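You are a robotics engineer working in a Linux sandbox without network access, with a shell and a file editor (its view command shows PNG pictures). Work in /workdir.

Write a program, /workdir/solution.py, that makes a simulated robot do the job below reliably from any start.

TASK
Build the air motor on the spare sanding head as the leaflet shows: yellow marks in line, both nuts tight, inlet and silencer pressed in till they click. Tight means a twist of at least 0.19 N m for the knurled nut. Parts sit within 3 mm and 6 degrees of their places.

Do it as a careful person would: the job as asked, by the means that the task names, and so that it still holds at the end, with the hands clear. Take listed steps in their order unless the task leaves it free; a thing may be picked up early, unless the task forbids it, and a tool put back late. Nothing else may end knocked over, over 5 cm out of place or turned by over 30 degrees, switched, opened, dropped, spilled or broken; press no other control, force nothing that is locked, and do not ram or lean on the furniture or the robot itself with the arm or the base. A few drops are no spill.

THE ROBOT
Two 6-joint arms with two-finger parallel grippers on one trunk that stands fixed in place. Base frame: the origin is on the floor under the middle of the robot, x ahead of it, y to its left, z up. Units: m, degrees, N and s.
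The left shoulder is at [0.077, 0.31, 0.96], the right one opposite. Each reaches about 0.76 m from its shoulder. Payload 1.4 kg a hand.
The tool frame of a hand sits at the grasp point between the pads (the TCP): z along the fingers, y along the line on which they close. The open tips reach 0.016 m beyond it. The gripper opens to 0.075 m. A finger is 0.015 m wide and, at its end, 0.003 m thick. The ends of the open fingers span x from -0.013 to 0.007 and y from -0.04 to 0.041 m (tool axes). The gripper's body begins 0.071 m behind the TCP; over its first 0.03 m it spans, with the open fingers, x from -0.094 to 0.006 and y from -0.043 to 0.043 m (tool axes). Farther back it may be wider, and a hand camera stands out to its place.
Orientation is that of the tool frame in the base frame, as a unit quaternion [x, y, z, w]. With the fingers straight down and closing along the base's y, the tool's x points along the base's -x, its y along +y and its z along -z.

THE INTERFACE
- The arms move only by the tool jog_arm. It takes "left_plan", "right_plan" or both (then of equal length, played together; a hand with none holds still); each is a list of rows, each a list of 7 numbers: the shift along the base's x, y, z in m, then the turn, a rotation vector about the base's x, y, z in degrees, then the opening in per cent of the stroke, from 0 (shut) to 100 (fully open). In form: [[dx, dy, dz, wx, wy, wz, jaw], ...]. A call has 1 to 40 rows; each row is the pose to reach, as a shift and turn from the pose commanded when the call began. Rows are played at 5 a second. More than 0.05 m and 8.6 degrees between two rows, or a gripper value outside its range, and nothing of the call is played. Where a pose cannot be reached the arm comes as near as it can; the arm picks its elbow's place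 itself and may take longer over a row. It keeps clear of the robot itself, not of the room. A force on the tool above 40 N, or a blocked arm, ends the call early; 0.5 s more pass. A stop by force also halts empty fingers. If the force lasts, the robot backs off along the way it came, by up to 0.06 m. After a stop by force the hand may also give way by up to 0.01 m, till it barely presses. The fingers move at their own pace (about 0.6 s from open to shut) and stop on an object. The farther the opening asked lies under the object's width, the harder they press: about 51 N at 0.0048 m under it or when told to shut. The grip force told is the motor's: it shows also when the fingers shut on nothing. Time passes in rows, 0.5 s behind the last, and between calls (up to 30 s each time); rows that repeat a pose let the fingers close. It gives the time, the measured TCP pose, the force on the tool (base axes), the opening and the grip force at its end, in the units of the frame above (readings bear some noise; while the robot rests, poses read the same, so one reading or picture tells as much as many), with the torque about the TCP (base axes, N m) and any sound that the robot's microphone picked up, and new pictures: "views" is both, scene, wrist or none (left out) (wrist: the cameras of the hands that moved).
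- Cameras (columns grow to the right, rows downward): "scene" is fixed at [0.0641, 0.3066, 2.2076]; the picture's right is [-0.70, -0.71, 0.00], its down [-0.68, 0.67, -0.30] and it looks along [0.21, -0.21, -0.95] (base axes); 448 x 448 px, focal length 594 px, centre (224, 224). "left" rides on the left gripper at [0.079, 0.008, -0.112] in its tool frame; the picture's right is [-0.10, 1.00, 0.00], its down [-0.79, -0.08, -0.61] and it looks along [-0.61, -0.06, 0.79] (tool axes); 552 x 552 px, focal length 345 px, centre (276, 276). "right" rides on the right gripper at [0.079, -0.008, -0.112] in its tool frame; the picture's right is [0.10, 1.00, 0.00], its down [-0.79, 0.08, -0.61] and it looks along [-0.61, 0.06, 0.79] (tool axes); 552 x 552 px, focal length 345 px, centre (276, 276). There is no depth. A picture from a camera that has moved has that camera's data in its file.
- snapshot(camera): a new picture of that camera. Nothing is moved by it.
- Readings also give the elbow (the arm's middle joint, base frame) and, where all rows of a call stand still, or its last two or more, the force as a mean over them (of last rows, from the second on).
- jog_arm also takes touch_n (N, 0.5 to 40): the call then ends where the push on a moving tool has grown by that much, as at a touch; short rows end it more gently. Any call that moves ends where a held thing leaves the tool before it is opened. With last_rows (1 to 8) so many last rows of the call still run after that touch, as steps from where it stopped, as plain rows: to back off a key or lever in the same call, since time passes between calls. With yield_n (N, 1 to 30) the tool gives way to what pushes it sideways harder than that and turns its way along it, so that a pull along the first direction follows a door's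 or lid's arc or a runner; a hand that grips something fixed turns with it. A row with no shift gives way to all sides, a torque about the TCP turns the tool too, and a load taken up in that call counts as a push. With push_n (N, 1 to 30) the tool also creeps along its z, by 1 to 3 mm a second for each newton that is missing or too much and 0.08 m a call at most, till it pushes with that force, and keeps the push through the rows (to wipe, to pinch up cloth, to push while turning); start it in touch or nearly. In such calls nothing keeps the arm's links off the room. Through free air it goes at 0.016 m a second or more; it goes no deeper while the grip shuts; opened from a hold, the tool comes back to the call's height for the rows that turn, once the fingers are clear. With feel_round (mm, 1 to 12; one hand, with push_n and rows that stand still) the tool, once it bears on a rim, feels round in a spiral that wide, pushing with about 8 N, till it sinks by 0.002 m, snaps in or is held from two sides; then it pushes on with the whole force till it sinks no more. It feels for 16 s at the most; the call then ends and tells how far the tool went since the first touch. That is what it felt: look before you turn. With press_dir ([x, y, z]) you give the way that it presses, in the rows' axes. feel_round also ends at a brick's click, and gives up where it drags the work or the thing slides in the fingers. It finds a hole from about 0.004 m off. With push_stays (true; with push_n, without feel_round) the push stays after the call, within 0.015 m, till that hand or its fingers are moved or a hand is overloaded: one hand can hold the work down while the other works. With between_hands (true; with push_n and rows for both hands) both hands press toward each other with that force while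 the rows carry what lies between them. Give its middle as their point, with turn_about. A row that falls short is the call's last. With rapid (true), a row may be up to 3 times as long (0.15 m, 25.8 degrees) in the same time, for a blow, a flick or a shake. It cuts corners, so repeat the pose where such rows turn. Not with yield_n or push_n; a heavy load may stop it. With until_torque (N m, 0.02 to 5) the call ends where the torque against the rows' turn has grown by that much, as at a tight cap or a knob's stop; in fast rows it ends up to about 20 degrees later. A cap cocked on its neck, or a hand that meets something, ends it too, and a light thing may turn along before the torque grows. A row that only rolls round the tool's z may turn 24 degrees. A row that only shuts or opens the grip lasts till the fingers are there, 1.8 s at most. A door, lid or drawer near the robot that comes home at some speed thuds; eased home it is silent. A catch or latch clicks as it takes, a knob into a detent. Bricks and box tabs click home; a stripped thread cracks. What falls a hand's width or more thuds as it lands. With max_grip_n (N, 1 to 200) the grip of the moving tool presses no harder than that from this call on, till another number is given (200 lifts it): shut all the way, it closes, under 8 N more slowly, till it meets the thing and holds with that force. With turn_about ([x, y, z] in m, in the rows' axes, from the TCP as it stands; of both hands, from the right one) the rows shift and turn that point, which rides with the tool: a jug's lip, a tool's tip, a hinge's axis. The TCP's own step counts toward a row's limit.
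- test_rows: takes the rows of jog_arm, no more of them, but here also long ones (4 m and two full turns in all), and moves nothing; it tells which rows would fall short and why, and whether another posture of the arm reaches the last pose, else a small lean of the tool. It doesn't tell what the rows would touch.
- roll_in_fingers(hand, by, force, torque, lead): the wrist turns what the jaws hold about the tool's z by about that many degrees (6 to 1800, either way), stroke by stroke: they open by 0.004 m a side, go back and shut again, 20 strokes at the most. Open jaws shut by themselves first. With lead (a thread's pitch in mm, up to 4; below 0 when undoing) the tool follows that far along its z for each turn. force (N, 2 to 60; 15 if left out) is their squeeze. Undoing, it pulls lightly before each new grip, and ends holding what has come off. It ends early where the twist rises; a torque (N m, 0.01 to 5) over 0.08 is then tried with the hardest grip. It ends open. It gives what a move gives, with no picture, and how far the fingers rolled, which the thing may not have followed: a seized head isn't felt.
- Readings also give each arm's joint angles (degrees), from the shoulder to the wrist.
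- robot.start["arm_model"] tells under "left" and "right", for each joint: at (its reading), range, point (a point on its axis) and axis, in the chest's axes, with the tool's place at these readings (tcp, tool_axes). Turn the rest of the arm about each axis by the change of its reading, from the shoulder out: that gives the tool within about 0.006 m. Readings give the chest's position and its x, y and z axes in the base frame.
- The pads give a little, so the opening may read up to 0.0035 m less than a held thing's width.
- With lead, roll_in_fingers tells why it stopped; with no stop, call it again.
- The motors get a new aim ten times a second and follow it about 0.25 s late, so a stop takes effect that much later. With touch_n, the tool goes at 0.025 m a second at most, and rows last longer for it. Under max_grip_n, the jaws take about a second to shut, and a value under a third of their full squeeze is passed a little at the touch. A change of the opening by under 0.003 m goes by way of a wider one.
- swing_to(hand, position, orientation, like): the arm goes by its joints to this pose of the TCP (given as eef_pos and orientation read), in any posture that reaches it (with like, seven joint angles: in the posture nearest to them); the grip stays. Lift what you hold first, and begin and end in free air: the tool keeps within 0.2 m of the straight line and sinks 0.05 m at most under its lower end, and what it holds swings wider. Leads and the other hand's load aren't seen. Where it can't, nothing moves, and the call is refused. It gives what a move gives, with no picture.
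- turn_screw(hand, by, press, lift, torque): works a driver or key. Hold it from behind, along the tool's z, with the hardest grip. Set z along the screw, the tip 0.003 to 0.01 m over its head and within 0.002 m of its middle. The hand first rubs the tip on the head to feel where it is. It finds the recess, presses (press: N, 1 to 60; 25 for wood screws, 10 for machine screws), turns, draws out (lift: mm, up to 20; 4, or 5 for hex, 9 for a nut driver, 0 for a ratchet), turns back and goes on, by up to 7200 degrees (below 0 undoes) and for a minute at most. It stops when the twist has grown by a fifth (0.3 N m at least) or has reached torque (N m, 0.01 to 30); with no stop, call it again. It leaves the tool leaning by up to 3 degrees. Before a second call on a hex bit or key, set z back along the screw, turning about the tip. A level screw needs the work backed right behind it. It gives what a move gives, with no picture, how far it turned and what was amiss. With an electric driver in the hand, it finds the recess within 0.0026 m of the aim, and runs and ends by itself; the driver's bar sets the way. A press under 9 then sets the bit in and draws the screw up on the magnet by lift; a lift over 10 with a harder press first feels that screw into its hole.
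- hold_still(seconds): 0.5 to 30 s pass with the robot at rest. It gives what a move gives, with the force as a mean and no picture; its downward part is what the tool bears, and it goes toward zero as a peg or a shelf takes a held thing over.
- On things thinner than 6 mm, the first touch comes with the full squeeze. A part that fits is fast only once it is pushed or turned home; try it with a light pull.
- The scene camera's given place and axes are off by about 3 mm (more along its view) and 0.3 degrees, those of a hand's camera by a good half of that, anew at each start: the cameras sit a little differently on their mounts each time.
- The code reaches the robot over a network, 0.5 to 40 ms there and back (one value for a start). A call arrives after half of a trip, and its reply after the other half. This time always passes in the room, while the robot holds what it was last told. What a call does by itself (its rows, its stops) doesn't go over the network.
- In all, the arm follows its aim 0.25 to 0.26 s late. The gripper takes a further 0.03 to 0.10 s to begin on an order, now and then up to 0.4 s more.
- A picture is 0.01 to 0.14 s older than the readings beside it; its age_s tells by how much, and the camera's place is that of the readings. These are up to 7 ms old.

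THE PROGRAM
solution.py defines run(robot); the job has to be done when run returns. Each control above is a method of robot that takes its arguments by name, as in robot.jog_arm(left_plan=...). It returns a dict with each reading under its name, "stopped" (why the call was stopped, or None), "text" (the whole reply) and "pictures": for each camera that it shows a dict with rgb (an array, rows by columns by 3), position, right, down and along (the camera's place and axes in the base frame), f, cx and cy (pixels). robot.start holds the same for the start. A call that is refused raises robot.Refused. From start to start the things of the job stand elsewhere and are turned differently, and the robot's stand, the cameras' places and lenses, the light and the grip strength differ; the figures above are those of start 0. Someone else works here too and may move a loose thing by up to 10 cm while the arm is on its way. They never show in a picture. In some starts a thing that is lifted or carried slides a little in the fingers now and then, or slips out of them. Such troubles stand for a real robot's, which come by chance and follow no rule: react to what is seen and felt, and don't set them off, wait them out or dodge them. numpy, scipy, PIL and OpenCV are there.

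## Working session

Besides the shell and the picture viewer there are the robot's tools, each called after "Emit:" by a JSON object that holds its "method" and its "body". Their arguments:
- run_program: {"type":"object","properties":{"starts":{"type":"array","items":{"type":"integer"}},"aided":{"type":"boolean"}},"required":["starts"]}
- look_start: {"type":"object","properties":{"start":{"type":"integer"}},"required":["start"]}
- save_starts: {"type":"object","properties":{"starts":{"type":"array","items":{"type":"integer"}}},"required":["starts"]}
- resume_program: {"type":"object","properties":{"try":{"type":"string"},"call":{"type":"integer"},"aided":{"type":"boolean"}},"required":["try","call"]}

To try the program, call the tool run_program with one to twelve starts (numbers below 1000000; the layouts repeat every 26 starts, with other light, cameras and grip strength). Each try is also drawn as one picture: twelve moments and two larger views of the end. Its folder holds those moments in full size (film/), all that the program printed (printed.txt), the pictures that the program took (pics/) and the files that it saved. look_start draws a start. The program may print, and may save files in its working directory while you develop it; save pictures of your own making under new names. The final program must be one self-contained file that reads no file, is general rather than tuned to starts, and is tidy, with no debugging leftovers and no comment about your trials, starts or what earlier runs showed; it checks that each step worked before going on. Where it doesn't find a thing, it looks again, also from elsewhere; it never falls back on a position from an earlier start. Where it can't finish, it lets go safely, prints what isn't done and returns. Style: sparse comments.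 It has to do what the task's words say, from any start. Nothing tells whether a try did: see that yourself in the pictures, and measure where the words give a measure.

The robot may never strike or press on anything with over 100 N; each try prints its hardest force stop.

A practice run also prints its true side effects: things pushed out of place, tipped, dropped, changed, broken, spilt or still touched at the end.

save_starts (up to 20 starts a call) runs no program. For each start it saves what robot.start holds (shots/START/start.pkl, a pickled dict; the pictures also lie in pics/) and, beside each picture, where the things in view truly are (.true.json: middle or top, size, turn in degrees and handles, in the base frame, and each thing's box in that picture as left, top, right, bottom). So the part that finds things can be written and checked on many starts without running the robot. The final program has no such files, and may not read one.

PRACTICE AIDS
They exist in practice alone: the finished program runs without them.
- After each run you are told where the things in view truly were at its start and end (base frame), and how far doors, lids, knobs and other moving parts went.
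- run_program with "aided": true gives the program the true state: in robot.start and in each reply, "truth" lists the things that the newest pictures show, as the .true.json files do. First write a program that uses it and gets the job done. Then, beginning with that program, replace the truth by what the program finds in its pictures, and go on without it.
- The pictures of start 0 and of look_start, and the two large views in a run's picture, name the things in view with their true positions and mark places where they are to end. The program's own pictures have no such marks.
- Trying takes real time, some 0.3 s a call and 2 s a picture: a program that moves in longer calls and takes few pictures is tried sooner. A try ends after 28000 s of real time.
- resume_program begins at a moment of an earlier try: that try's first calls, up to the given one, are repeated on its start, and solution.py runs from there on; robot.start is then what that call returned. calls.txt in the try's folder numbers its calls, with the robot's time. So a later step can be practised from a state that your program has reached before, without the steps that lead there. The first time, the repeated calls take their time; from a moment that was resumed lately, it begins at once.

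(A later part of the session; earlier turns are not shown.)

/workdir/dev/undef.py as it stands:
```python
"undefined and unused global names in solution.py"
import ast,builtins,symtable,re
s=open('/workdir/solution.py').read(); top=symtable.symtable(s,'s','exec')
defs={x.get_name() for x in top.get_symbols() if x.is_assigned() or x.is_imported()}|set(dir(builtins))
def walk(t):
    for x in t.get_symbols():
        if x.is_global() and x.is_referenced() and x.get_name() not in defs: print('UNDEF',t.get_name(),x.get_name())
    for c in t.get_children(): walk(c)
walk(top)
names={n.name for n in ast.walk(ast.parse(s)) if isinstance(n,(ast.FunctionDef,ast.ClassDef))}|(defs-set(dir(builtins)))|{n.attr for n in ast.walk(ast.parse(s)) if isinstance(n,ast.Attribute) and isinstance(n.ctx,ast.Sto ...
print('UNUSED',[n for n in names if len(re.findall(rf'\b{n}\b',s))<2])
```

View /workdir/view/a.png

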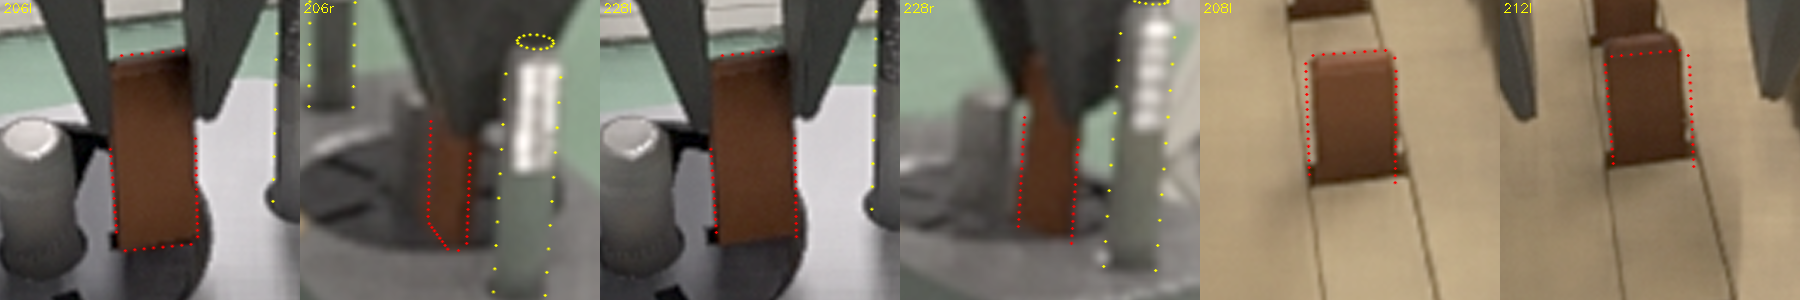

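```bash
cd /workdir; ls; wc -l src/*.py; df -h /workdir | tail -1
```

```text
dev
pics
runs
shots
solution.py
src
start0
view
   182 src/a_geometry.py
   159 src/b_shapes.py
   103 src/c_parts.py
   190 src/d_vision.py
   299 src/e_arm.py
    84 src/f_head.py
   179 src/g_room.py
   216 src/gg_find.py
   101 src/h_survey.py
   122 src/i_locate.py
   186 src/j_grasps.py
    57 src/jj_rake.py
   294 src/k_hands.py
   468 src/m_job.py
    14 src/n_run.py
  2654 total
/dev/vda        252G   39G   43G  48% /
```

```bash
cd /workdir; cat dev/final.py; cat src/n_run.py; python3 dev/final.py; python3 dev/undef.py; wc solution.py
```

```text
import glob,re
s='\n\n'.join(''.join(l for l in open(f) if not l.rstrip().endswith('#D')).rstrip('\n')+'\n' for f in sorted(glob.glob('/workdir/src/*.py')))
compile(s,'solution.py','exec'); open('/workdir/solution.py','w').write(s); print(len(s.splitlines()),'lines')
def run(robot):
    job = Job(robot)
    left_to_do = job.steps()
    try:
        job.survey()
        for name, step in list(left_to_do.items()):
            job.carry_out(step)
            del left_to_do[name]
    except Exception as trouble:
        print(f"Stopped: {trouble}. Not done: {', '.join(left_to_do)}.")
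    else:
        print("The motor is built.")
    if len(job.things) > 1:
        job.stand_back()
2648 lines
UNUSED ['run']
  2648  17526 136308 solution.py
```

Emit:
{"method": "run_program", "body": {"starts": [156,168,157,158,160,162,170,171,173,178,180,181]}}

```text
start 156: the program ran to its end; ended at 1416 s after 758 calls; force stops 0; side effects: none; picture: runs/045_start156/film.png
truly, at the start (base frame, m): ball bearing middle [0.325, 0.25, 0.744], turned 60.0 degrees; ball bearing middle [0.341, -0.276, 0.744], turned 29.0 degrees; motor shaft middle [0.584, 0.328, 0.781], turned -85.0 degrees; end plate middle [0.417, 0.172, 0.745], turned -73.0 degrees; end plate middle [0.344, -0.154, 0.745], turned 108.0 degrees; rotor middle [0.323, 0.118, 0.755], turned 43.0 degrees; motor cylinder middle [0.311, 0.011, 0.755], turned 138.0 degrees; vane middle [0.476, 0.368, 0.761], turned -85.0 degrees; vane middle [0.508, 0.371, 0.761], turned -85.0 degrees; vane middle [0.54, 0.373, 0.761], turned -85.0 degrees; vane middle [0.572, 0.376, 0.761], turned -85.0 degrees; vane middle [0.603, 0.379, 0.761], turned -85.0 degrees; motor cover middle [0.349, -0.378, 0.754], turned -173.0 degrees; washer middle [0.459, -0.348, 0.757], turned -86.0 degrees; knurled nut middle [0.514, -0.471, 0.749], turned 106.0 degrees; knurled nut middle [0.554, -0.205, 0.749], turned 27.0 degrees
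truly, at the end (base frame, m): end plate middle [0.49, -0.002, 0.855], turned -90.0 degrees; end plate middle [0.49, -0.002, 0.815], turned 90.0 degrees; motor cylinder middle [0.49, -0.002, 0.835], turned -90.0 degrees; motor cover middle [0.49, -0.002, 0.873], turned -91.0 degrees; washer middle [0.49, 0.034, 0.877], turned -30.0 degrees; washer middle [0.49, -0.038, 0.877], turned -68.0 degrees; knurled nut middle [0.49, 0.034, 0.886], turned 103.0 degrees; knurled nut middle [0.49, -0.038, 0.886], turned 57.0 degrees; air inlet middle [0.473, -0.002, 0.899], turned 74.0 degrees; silencer middle [0.506, -0.002, 0.901], turned 53.0 degrees; vane block middle [0.54, 0.351, 0.754], turned -85.0 degrees; parts board middle [0.526, -0.321, 0.75], turned -86.0 degrees
The motor is built.

start 168: the program ran to its end; ended at 2586 s after 1289 calls; force stops 0; side effects: none; picture: runs/045_start168/film.png
truly, at the start (base frame, m): ball bearing middle [0.292, 0.223, 0.744], turned 38.0 degrees; ball bearing middle [0.231, -0.137, 0.744], turned 124.0 degrees; motor shaft middle [0.469, 0.212, 0.781], turned -97.0 degrees; end plate middle [0.387, 0.113, 0.745], turned 159.0 degrees; end plate middle [0.36, -0.581, 0.745], turned -174.0 degrees; rotor middle [0.527, -0.092, 0.755], turned 170.0 degrees; motor cylinder middle [0.223, 0.053, 0.755], turned 127.0 degrees; vane middle [0.371, 0.273, 0.761], turned -97.0 degrees; vane middle [0.403, 0.269, 0.761], turned -97.0 degrees; vane middle [0.435, 0.265, 0.761], turned -97.0 degrees; vane middle [0.467, 0.262, 0.761], turned -97.0 degrees; vane middle [0.499, 0.258, 0.761], turned -97.0 degrees; motor cover middle [0.377, -0.263, 0.754], turned 54.0 degrees; washer middle [0.272, -0.439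, 0.757], turned -91.0 degrees; washer middle [0.271, -0.483, 0.757], turned -91.0 degrees; knurled nut middle [0.537, -0.23, 0.749], turned 94.0 degrees
truly, at the end (base frame, m): end plate middle [0.39, -0.102, 0.855], turned -90.0 degrees; end plate middle [0.39, -0.102, 0.815], turned -90.0 degrees; motor cylinder middle [0.39, -0.102, 0.835], turned -90.0 degrees; motor cover middle [0.39, -0.102, 0.873], turned -90.0 degrees; washer middle [0.39, -0.138, 0.877], turned -165.0 degrees; washer middle [0.39, -0.066, 0.877], turned 33.0 degrees; knurled nut middle [0.39, -0.138, 0.886], turned 22.0 degrees; knurled nut middle [0.39, -0.066, 0.886], turned 19.0 degrees; air inlet middle [0.373, -0.102, 0.899], turned -29.0 degrees; silencer middle [0.406, -0.102, 0.901], turned -41.0 degrees; vane block middle [0.432, 0.243, 0.754], turned -96.0 degrees; parts board middle [0.339, -0.463, 0.75], turned -91.0 degrees
the vane did not go in; trying again
the vane did not go in; trying again
the vane did not go in; trying again
the vane slipped out of the fingers; trying again
the cover slipped out of the fingers; trying again
the nut slipped out of the fingers; trying again
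the silencer is not where it was; trying again
The motor is built.

start 157: the program ran to its end; ended at 1982 s after 1039 calls; force stops 0; side effects: none; picture: runs/045_start157/film.png
truly, at the start (base frame, m): ball bearing middle [0.261, -0.044, 0.744], turned 109.0 degrees; ball bearing middle [0.389, -0.103, 0.744], turned -152.0 degrees; motor shaft middle [0.533, 0.367, 0.781], turned -98.0 degrees; end plate middle [0.319, 0.409, 0.745], turned 47.0 degrees; end plate middle [0.563, -0.413, 0.745], turned 178.0 degrees; rotor middle [0.67, 0.377, 0.755], turned -160.0 degrees; motor cylinder middle [0.398, 0.262, 0.755], turned 116.0 degrees; vane middle [0.437, 0.429, 0.761], turned -98.0 degrees; vane middle [0.468, 0.425, 0.761], turned -98.0 degrees; vane middle [0.5, 0.421, 0.761], turned -98.0 degrees; vane middle [0.532, 0.416, 0.761], turned -98.0 degrees; vane middle [0.563, 0.412, 0.761], turned -98.0 degrees; motor cover middle [0.309, -0.397, 0.754], turned 155.0 degrees; washer middle [0.417, -0.25, 0.757], turned -91.0 degrees; washer middle [0.416, -0.294, 0.757], turned -91.0 degrees; knurled nut middle [0.318, -0.21, 0.749], turned 152.0 degrees
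truly, at the end (base frame, m): end plate middle [0.44, 0.049, 0.855], turned -90.0 degrees; end plate middle [0.44, 0.049, 0.815], turned -90.0 degrees; motor cylinder middle [0.44, 0.049, 0.835], turned -90.0 degrees; motor cover middle [0.44, 0.048, 0.873], turned -90.0 degrees; washer middle [0.44, 0.084, 0.877], turned -34.0 degrees; knurled nut middle [0.44, 0.084, 0.886], turned 117.0 degrees; knurled nut middle [0.44, 0.012, 0.886], turned 50.0 degrees; air inlet middle [0.423, 0.049, 0.899], turned 19.0 degrees; silencer middle [0.456, 0.048, 0.901], turned 177.0 degrees; vane block middle [0.497, 0.398, 0.754], turned -98.0 degrees; parts board middle [0.485, -0.272, 0.75], turned -91.0 degrees
the plate is not where it was; trying again
the rotor slipped out of the fingers; trying again
the vane is not seen in the fingers; trying again
the nut is not where it was; trying again
no grasp takes the nut to its place; trying again
The motor is built.

start 158: the program ran to its end; ended at 1905 s after 1005 calls; force stops 0; side effects: none; picture: runs/045_start158/film.png
truly, at the start (base frame, m): ball bearing middle [0.385, -0.176, 0.744], turned -49.0 degrees; ball bearing middle [0.419, -0.261, 0.744], turned 32.0 degrees; motor shaft middle [0.641, 0.231, 0.781], turned -84.0 degrees; end plate middle [0.451, 0.127, 0.745], turned 11.0 degrees; end plate middle [0.387, 0.003, 0.745], turned 102.0 degrees; rotor middle [0.554, 0.447, 0.755], turned 9.0 degrees; motor cylinder middle [0.443, 0.34, 0.755], turned 71.0 degrees; vane middle [0.533, 0.269, 0.761], turned -84.0 degrees; vane middle [0.565, 0.272, 0.761], turned -84.0 degrees; vane middle [0.597, 0.276, 0.761], turned -84.0 degrees; vane middle [0.629, 0.279, 0.761],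 turned -84.0 degrees; vane middle [0.661, 0.282, 0.761], turned -84.0 degrees; motor cover middle [0.622, -0.226, 0.754], turned 16.0 degrees; washer middle [0.486, -0.352, 0.757], turned -124.0 degrees; washer middle [0.461, -0.388, 0.757], turned -124.0 degrees; knurled nut middle [0.377, -0.324, 0.749], turned -121.0 degrees
truly, at the end (base frame, m): end plate middle [0.54, -0.052, 0.855], turned 90.0 degrees; end plate middle [0.54, -0.052, 0.815], turned 90.0 degrees; motor cylinder middle [0.54, -0.052, 0.835], turned -90.0 degrees; motor cover middle [0.54, -0.052, 0.873], turned -89.0 degrees; washer middle [0.54, -0.016, 0.877], turned -68.0 degrees; knurled nut middle [0.54, -0.016, 0.886], turned -35.0 degrees; knurled nut middle [0.54, -0.088, 0.886], turned -68.0 degrees; air inlet middle [0.523, -0.052, 0.899], turned 103.0 degrees; silencer middle [0.556, -0.051, 0.901], turned 29.0 degrees; parts board middle [0.53, -0.408, 0.75], turned -124.0 degrees; vane block middle [0.597, 0.253, 0.754], turned -84.0 degrees
the left arm stopped on its way; trying again
The motor is built.

start 160: the program ran to its end; ended at 1750 s after 935 calls; force stops 0; side effects: none; picture: runs/045_start160/film.png
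truly, at the start (base frame, m): ball bearing middle [0.377, 0.055, 0.744], turned -160.0 degrees; ball bearing middle [0.385, -0.131, 0.744], turned -114.0 degrees; motor shaft middle [0.63, 0.247, 0.781], turned -62.0 degrees; end plate middle [0.378, 0.269, 0.745], turned 25.0 degrees; end plate middle [0.499, -0.216, 0.745], turned -103.0 degrees; rotor middle [0.431, 0.172, 0.755], turned -177.0 degrees; motor cylinder middle [0.555, 0.492, 0.755], turned -172.0 degrees; vane middle [0.515, 0.242, 0.761], turned -62.0 degrees; vane middle [0.544, 0.257, 0.761], turned -62.0 degrees; vane middle [0.572, 0.272, 0.761], turned -62.0 degrees; vane middle [0.6, 0.287, 0.761], turned -62.0 degrees; vane middle [0.628, 0.302, 0.761], turned -62.0 degrees; motor cover middle [0.395, -0.298, 0.754], turned -180.0 degrees; washer middle [0.615, -0.223, 0.757], turned -77.0 degrees; washer middle [0.625, -0.266, 0.757], turned -77.0 degrees; knurled nut middle [0.372, -0.038, 0.749], turned 4.0 degrees
truly, at the end (base frame, m): end plate middle [0.54, -0.002, 0.815], turned 90.0 degrees; end plate middle [0.54, -0.002, 0.855], turned -90.0 degrees; motor cylinder middle [0.54, -0.002, 0.835], turned -90.0 degrees; motor cover middle [0.54, -0.002, 0.873], turned -91.0 degrees; washer middle [0.54, 0.034, 0.877], turned -61.0 degrees; knurled nut middle [0.54, 0.034, 0.886], turned 49.0 degrees; knurled nut middle [0.54, -0.038, 0.886], turned -117.0 degrees; air inlet middle [0.523, -0.002, 0.899], turned -43.0 degrees; silencer middle [0.556, -0.002, 0.901], turned 112.0 degrees; vane block middle [0.581, 0.252, 0.754], turned -62.0 degrees
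The motor is built.

start 162: the program ran to its end; ended at 1543 s after 792 calls; force stops 0; side effects: none; picture: runs/045_start162/film.png
truly, at the start (base frame, m): ball bearing middle [0.245, -0.081, 0.744], turned -16.0 degrees; ball bearing middle [0.47, -0.496, 0.744], turned -75.0 degrees; motor shaft middle [0.558, 0.256, 0.781], turned -92.0 degrees; end plate middle [0.363, 0.116, 0.745], turned 69.0 degrees; end plate middle [0.414, -0.248, 0.745], turned -103.0 degrees; rotor middle [0.366, 0.264, 0.755], turned -164.0 degrees; motor cylinder middle [0.502, 0.163, 0.755], turned -140.0 degrees; vane middle [0.455, 0.309, 0.761], turned -92.0 degrees; vane middle [0.487, 0.308, 0.761], turned -92.0 degrees; vane middle [0.519, 0.307, 0.761], turned -92.0 degrees; vane middle [0.551, 0.306, 0.761], turned -92.0 degrees; vane middle [0.583, 0.305, 0.761], turned -92.0 degrees; motor cover middle [0.539, -0.217, 0.754], turned 110.0 degrees; washer middle [0.303, -0.393, 0.757], turned -81.0 degrees; washer middle [0.309, -0.437, 0.757], turned -81.0 degrees; knurled nut middle [0.242, -0.184, 0.749], turned 7.0 degrees
truly, at the end (base frame, m): end plate middle [0.44, -0.052, 0.855], turned 90.0 degrees; end plate middle [0.44, -0.052, 0.815], turned -90.0 degrees; motor cylinder middle [0.44, -0.052, 0.835], turned -90.0 degrees; motor cover middle [0.44, -0.052, 0.873], turned -91.0 degrees; washer middle [0.44, -0.016, 0.877], turned 55.0 degrees; washer middle [0.44, -0.088, 0.877], turned 49.0 degrees; knurled nut middle [0.44, -0.088, 0.886], turned 146.0 degrees; knurled nut middle [0.44, -0.016, 0.886], turned 18.0 degrees; air inlet middle [0.423, -0.052, 0.899], turned 26.0 degrees; silencer middle [0.456, -0.052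, 0.901], turned 131.0 degrees; parts board middle [0.373, -0.404, 0.75], turned -81.0 degrees; vane block middle [0.517, 0.285, 0.754], turned -92.0 degrees
the nut is not where it was; trying again
The motor is built.

start 170: the program ran to its end; ended at 2050 s after 1062 calls; force stops 0; side effects: none; picture: runs/045_start170/film.png
truly, at the start (base frame, m): ball bearing middle [0.367, 0.139, 0.744], turned -101.0 degrees; ball bearing middle [0.384, -0.119, 0.744], turned -120.0 degrees; motor shaft middle [0.64, 0.25, 0.781], turned -91.0 degrees; end plate middle [0.406, 0.238, 0.745], turned 94.0 degrees; end plate middle [0.411, -0.198, 0.745], turned 1.0 degrees; rotor middle [0.367, 0.35, 0.755], turned 28.0 degrees; motor cylinder middle [0.802, 0.337, 0.755], turned 90.0 degrees; vane middle [0.601, 0.3, 0.761], turned -91.0 degrees; vane middle [0.633, 0.299, 0.761], turned -91.0 degrees; vane middle [0.665, 0.299, 0.761], turned -91.0 degrees; motor cover middle [0.556, -0.149, 0.754], turned 175.0 degrees; washer middle [0.549, -0.241, 0.757], turned -92.0 degrees; washer middle [0.547, -0.285, 0.757], turned -92.0 degrees; knurled nut middle [0.389, -0.115, 0.757], turned 90.0 degrees; knurled nut middle [0.47, -0.113, 0.749], turned 108.0 degrees; air inlet middle [0.473, -0.357, 0.762], turned -112.0 degrees
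truly, at the end (base frame, m): end plate middle [0.54, 0.048, 0.815], turned 90.0 degrees; end plate middle [0.54, 0.048, 0.855], turned -90.0 degrees; motor cylinder middle [0.54, 0.048, 0.835], turned -90.0 degrees; motor cover middle [0.54, 0.048, 0.873], turned -89.0 degrees; washer middle [0.54, 0.084, 0.877], turned -58.0 degrees; knurled nut middle [0.54, 0.012, 0.886], turned -50.0 degrees; knurled nut middle [0.54, 0.084, 0.886], turned 117.0 degrees; air inlet middle [0.523, 0.048, 0.899], turned -125.0 degrees; silencer middle [0.556, 0.048, 0.901], turned 14.0 degrees; vane block middle [0.599, 0.277, 0.754], turned -91.0 degrees; parts board middle [0.616, -0.266, 0.75], turned -92.0 degrees
The motor is built.

start 171: the program ran to its end; ended at 1530 s after 817 calls; force stops 0; side effects: none; picture: runs/045_start171/film.png
truly, at the start (base frame, m): ball bearing middle [0.44, 0.323, 0.744], turned -78.0 degrees; ball bearing middle [0.389, -0.302, 0.744], turned -44.0 degrees; motor shaft middle [0.626, 0.251, 0.781], turned -100.0 degrees; end plate middle [0.529, 0.136, 0.745], turned -86.0 degrees; end plate middle [0.506, -0.254, 0.745], turned -163.0 degrees; motor cylinder middle [0.392, 0.231, 0.755], turned 106.0 degrees; vane middle [0.532, 0.317, 0.761], turned -100.0 degrees; vane middle [0.564, 0.311, 0.761], turned -100.0 degrees; vane middle [0.595, 0.306, 0.761], turned -100.0 degrees; vane middle [0.627, 0.301, 0.761], turned -100.0 degrees; vane middle [0.658, 0.296, 0.761], turned -100.0 degrees; motor cover middle [0.332, -0.1, 0.754], turned -41.0 degrees; washer middle [0.464, -0.339, 0.757], turned -94.0 degrees; washer middle [0.461, -0.382, 0.757], turned -94.0 degrees; knurled nut middle [0.375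, -0.229, 0.749], turned -125.0 degrees; knurled nut middle [0.368, -0.425, 0.749], turned 63.0 degrees
truly, at the end (base frame, m): end plate middle [0.49, -0.052, 0.855], turned -90.0 degrees; end plate middle [0.49, -0.052, 0.815], turned -90.0 degrees; motor cylinder middle [0.49, -0.052, 0.835], turned -90.0 degrees; motor cover middle [0.49, -0.052, 0.873], turned -90.0 degrees; washer middle [0.49, -0.088, 0.877], turned -64.0 degrees; washer middle [0.49, -0.016, 0.877], turned -68.0 degrees; knurled nut middle [0.49, -0.088, 0.886], turned -67.0 degrees; knurled nut middle [0.49, -0.016, 0.886], turned 154.0 degrees; air inlet middle [0.474, -0.052, 0.899], turned 5.0 degrees; silencer middle [0.507, -0.052, 0.901], turned 90.0 degrees; parts board middle [0.53, -0.366, 0.75], turned -94.0 degrees; vane block middle [0.59, 0.285, 0.754], turned -99.0 degrees
The motor is built.

start 173: the program ran to its end; ended at 1561 s after 795 calls; force stops 0; side effects: none; picture: runs/045_start173/film.png
truly, at the start (base frame, m): ball bearing middle [0.258, 0.015, 0.744], turned 173.0 degrees; ball bearing middle [0.297, -0.35, 0.744], turned -152.0 degrees; motor shaft middle [0.528, 0.298, 0.781], turned -93.0 degrees; end plate middle [0.33, 0.415, 0.745], turned 48.0 degrees; end plate middle [0.336, -0.492, 0.745], turned 46.0 degrees; rotor middle [0.717, 0.245, 0.755], turned 162.0 degrees; motor cylinder middle [0.512, 0.161, 0.755], turned 19.0 degrees; vane middle [0.426, 0.352, 0.761], turned -93.0 degrees; vane middle [0.458, 0.351, 0.761], turned -93.0 degrees; vane middle [0.49, 0.349, 0.761], turned -93.0 degrees; vane middle [0.522, 0.347, 0.761], turned -93.0 degrees; vane middle [0.554, 0.346, 0.761], turned -93.0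 degrees; motor cover middle [0.675, -0.427, 0.754], turned 164.0 degrees; washer middle [0.407, -0.315, 0.757], turned -90.0 degrees; washer middle [0.407, -0.359, 0.757], turned -90.0 degrees; knurled nut middle [0.253, -0.114, 0.749], turned -177.0 degrees
truly, at the end (base frame, m): end plate middle [0.44, -0.002, 0.855], turned -90.0 degrees; end plate middle [0.44, -0.002, 0.815], turned -90.0 degrees; motor cylinder middle [0.44, -0.002, 0.835], turned -90.0 degrees; motor cover middle [0.44, -0.002, 0.873], turned -90.0 degrees; washer middle [0.44, -0.038, 0.877], turned -51.0 degrees; washer middle [0.44, 0.034, 0.877], turned -39.0 degrees; knurled nut middle [0.44, 0.034, 0.886], turned -138.0 degrees; knurled nut middle [0.44, -0.038, 0.886], turned -125.0 degrees; air inlet middle [0.423, -0.002, 0.899], turned 169.0 degrees; silencer middle [0.456, -0.002, 0.901], turned 169.0 degrees; vane block middle [0.488, 0.327, 0.754], turned -93.0 degrees; parts board middle [0.475, -0.337, 0.75], turned -90.0 degrees
the plate is not where it was; trying again
The motor is built.

start 178: the program ran to its end; ended at 2049 s after 1081 calls; force stops 0; side effects: none; picture: runs/045_start178/film.png
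truly, at the start (base frame, m): ball bearing middle [0.549, -0.147, 0.744], turned 91.0 degrees; motor shaft middle [0.603, 0.33, 0.781], turned -93.0 degrees; end plate middle [0.418, 0.3, 0.745], turned -69.0 degrees; end plate middle [0.451, -0.192, 0.745], turned 25.0 degrees; motor cylinder middle [0.799, 0.366, 0.755], turned 37.0 degrees; vane middle [0.501, 0.384, 0.761], turned -93.0 degrees; vane middle [0.533, 0.382, 0.761], turned -93.0 degrees; vane middle [0.565, 0.381, 0.761], turned -93.0 degrees; vane middle [0.597, 0.379, 0.761], turned -93.0 degrees; vane middle [0.629, 0.377, 0.761], turned -93.0 degrees; motor cover middle [0.637, -0.216, 0.754], turned -95.0 degrees; washer middle [0.409, -0.308, 0.757], turned -82.0 degrees; washer middle [0.415, -0.352, 0.757], turned -82.0 degrees; knurled nut middle [0.548, -0.216, 0.749], turned 36.0 degrees; knurled nut middle [0.521, -0.44, 0.749], turned -141.0 degrees; air inlet middle [0.657, -0.403, 0.762], turned -103.0 degrees
truly, at the end (base frame, m): end plate middle [0.54, -0.002, 0.815], turned -90.0 degrees; end plate middle [0.54, -0.002, 0.855], turned 91.0 degrees; motor cylinder middle [0.54, -0.002, 0.835], turned -90.0 degrees; motor cover middle [0.54, -0.002, 0.873], turned -89.0 degrees; washer middle [0.54, -0.038, 0.877], turned -68.0 degrees; washer middle [0.54, 0.034, 0.877], turned -83.0 degrees; knurled nut middle [0.54, -0.038, 0.886], turned 54.0 degrees; knurled nut middle [0.54, 0.034, 0.886], turned -135.0 degrees; air inlet middle [0.524, -0.002, 0.899], turned -67.0 degrees; silencer middle [0.557, -0.002, 0.901], turned 45.0 degrees; parts board middle [0.48, -0.321, 0.75], turned -82.0 degrees; vane block middle [0.563, 0.358, 0.754], turned -92.0 degrees
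The motor is built.

start 180: the program ran to its end; ended at 1094 s after 630 calls; force stops 0; side effects: none; picture: runs/045_start180/film.png
truly, at the start (base frame, m): ball bearing middle [0.333, 0.343, 0.744], turned -176.0 degrees; ball bearing middle [0.639, -0.104, 0.744], turned 47.0 degrees; motor shaft middle [0.572, 0.429, 0.781], turned -84.0 degrees; end plate middle [0.32, 0.209, 0.745], turned -16.0 degrees; end plate middle [0.311, 0.027, 0.745], turned -76.0 degrees; rotor middle [0.478, 0.565, 0.755], turned 74.0 degrees; motor cylinder middle [0.548, 0.32, 0.755], turned 27.0 degrees; vane middle [0.463, 0.466, 0.761], turned -84.0 degrees; vane middle [0.495, 0.469, 0.761], turned -84.0 degrees; vane middle [0.527, 0.473, 0.761], turned -84.0 degrees; vane middle [0.559, 0.476, 0.761], turned -84.0 degrees; vane middle [0.591, 0.48, 0.761], turned -84.0 degrees; motor cover middle [0.352, -0.177, 0.754], turned 174.0 degrees; washer middle [0.457, -0.215, 0.757], turned -90.0 degrees; washer middle [0.457, -0.259, 0.757], turned -90.0 degrees; knurled nut middle [0.5, -0.054, 0.749], turned -129.0 degrees
truly, at the end (base frame, m): ball bearing middle [0.639, -0.104, 0.744], turned 47.0 degrees; motor shaft middle [0.49, 0.098, 0.833], turned -113.0 degrees; end plate middle [0.32, 0.209, 0.745], turned -16.0 degrees; end plate middle [0.49, 0.098, 0.815], turned 90.0 degrees; rotor middle [0.489, 0.098, 0.835], turned 49.0 degrees; motor cylinder middle [0.489, 0.098, 0.835], turned -90.0 degrees; vane middle [0.586, 0.485, 0.761], turned -82.0 degrees; motor cover middle [0.352, -0.177, 0.754], turned 174.0 degrees; washer middle [0.457, -0.215, 0.757], turned -90.0 degrees; washer middle [0.457, -0.259, 0.757],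 turned -90.0 degrees; knurled nut middle [0.5, -0.054, 0.749], turned -129.0 degrees; knurled nut middle [0.517, -0.217, 0.757], turned -86.0 degrees; air inlet middle [0.597, -0.302, 0.762], turned -55.0 degrees; silencer middle [0.623, -0.088, 0.764], turned -147.0 degrees; vane block middle [0.526, 0.447, 0.754], turned -84.0 degrees; parts board middle [0.525, -0.237, 0.75], turned -90.0 degrees
the fingers missed the vane; trying again
the vane cannot be moved out of the way; trying again
the vane cannot be moved out of the way; trying again
no grasp takes the vane to its place; trying again
the vane cannot be moved out of the way; trying again
the vane cannot be moved out of the way; trying again
the vane cannot be moved out of the way; trying again
the vane cannot be moved out of the way; trying again
Stopped: the vane cannot be moved out of the way. Not done: vane 5, upper end plate, upper bearing, cover, left washer, right washer, left nut, tightening the left nut, right nut, tightening the right nut, inlet, silencer.

start 181: the program ran to its end; ended at 2730 s after 1560 calls; force stops 0; side effects: none; picture: runs/045_start181/film.png
truly, at the start (base frame, m): ball bearing middle [0.321, 0.202, 0.744], turned -24.0 degrees; ball bearing middle [0.315, -0.091, 0.744], turned -175.0 degrees; motor shaft middle [0.599, 0.278, 0.781], turned -85.0 degrees; end plate middle [0.541, 0.116, 0.745], turned -132.0 degrees; end plate middle [0.325, -0.373, 0.745], turned 170.0 degrees; rotor middle [0.696, 0.312, 0.755], turned -179.0 degrees; motor cylinder middle [0.404, 0.262, 0.755], turned -63.0 degrees; vane middle [0.491, 0.317, 0.761], turned -85.0 degrees; vane middle [0.523, 0.32, 0.761], turned -85.0 degrees; vane middle [0.555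, 0.323, 0.761], turned -85.0 degrees; vane middle [0.587, 0.326, 0.761], turned -85.0 degrees; vane middle [0.619, 0.329, 0.761], turned -85.0 degrees; motor cover middle [0.515, -0.254, 0.754], turned -50.0 degrees; washer middle [0.446, -0.375, 0.757], turned -94.0 degrees; washer middle [0.443, -0.419, 0.757], turned -94.0 degrees; knurled nut middle [0.79, -0.403, 0.749], turned -8.0 degrees
truly, at the end (base frame, m): end plate middle [0.49, -0.051, 0.855], turned 90.0 degrees; end plate middle [0.49, -0.051, 0.815], turned 90.0 degrees; motor cylinder middle [0.49, -0.051, 0.835], turned -90.0 degrees; motor cover middle [0.49, -0.051, 0.873], turned -90.0 degrees; washer middle [0.49, -0.016, 0.877], turned -62.0 degrees; knurled nut middle [0.49, -0.088, 0.887], turned 42.0 degrees; knurled nut middle [0.49, -0.016, 0.886], turned 57.0 degrees; air inlet middle [0.331, -0.227, 0.762], turned -82.0 degrees; silencer middle [0.407, -0.404, 0.764], turned 39.0 degrees; parts board middle [0.512, -0.401, 0.75], turned -94.0 degrees; vane block middle [0.556, 0.301, 0.754], turned -84.0 degrees
the vane came out of its slot; trying again
the plate slipped out of the fingers; trying again
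no grasp takes the nut to its place; trying again
the nut slipped out of the fingers; trying again
no grasp takes the nut to its place; trying again
no grasp takes the nut to its place; trying again
no grasp takes the nut to its place; trying again
no grasp takes the nut to its place; trying again
no grasp takes the nut to its place; trying again
no nut is to be seen; trying again
no nut is to be seen; trying again
no grasp takes the nut to its place; trying again
Stopped: no grasp takes the nut to its place. Not done: right nut, tightening the right nut, inlet, silencer.
```

```bash
cd /workdir; cp solution.py dev/final_045.py.txt; ls runs/045_start181 runs/045_start181/film; ls runs/045_start181/pics | wc -l; head -5 runs/045_start181/calls.txt; grep -n "roll_in" runs/045_start181/calls.txt | head -20; cat runs/045_start181/printed.txt
```

```text
runs/045_start181:
calls.txt
film
film.png
pics
printed.txt
solution.py

runs/045_start181/film:
00_0s.png
01_51s.png
02_139s.png
03_235s.png
04_371s.png
05_590s.png
06_970s.png
07_1196s.png
08_1487s.png
09_1832s.png
10_2267s.png
11_2730s.png
1256
1 1.0 s swing_to
2 2.0 s swing_to
3 3.7 s jog_arm
4 3.7 s snapshot
5 5.2 s jog_arm
the vane came out of its slot; trying again
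the plate slipped out of the fingers; trying again
no grasp takes the nut to its place; trying again
the nut slipped out of the fingers; trying again
no grasp takes the nut to its place; trying again
no grasp takes the nut to its place; trying again
no grasp takes the nut to its place; trying again
no grasp takes the nut to its place; trying again
no grasp takes the nut to its place; trying again
no nut is to be seen; trying again
no nut is to be seen; trying again
no grasp takes the nut to its place; trying again
Stopped: no grasp takes the nut to its place. Not done: right nut, tightening the right nut, inlet, silencer.
```

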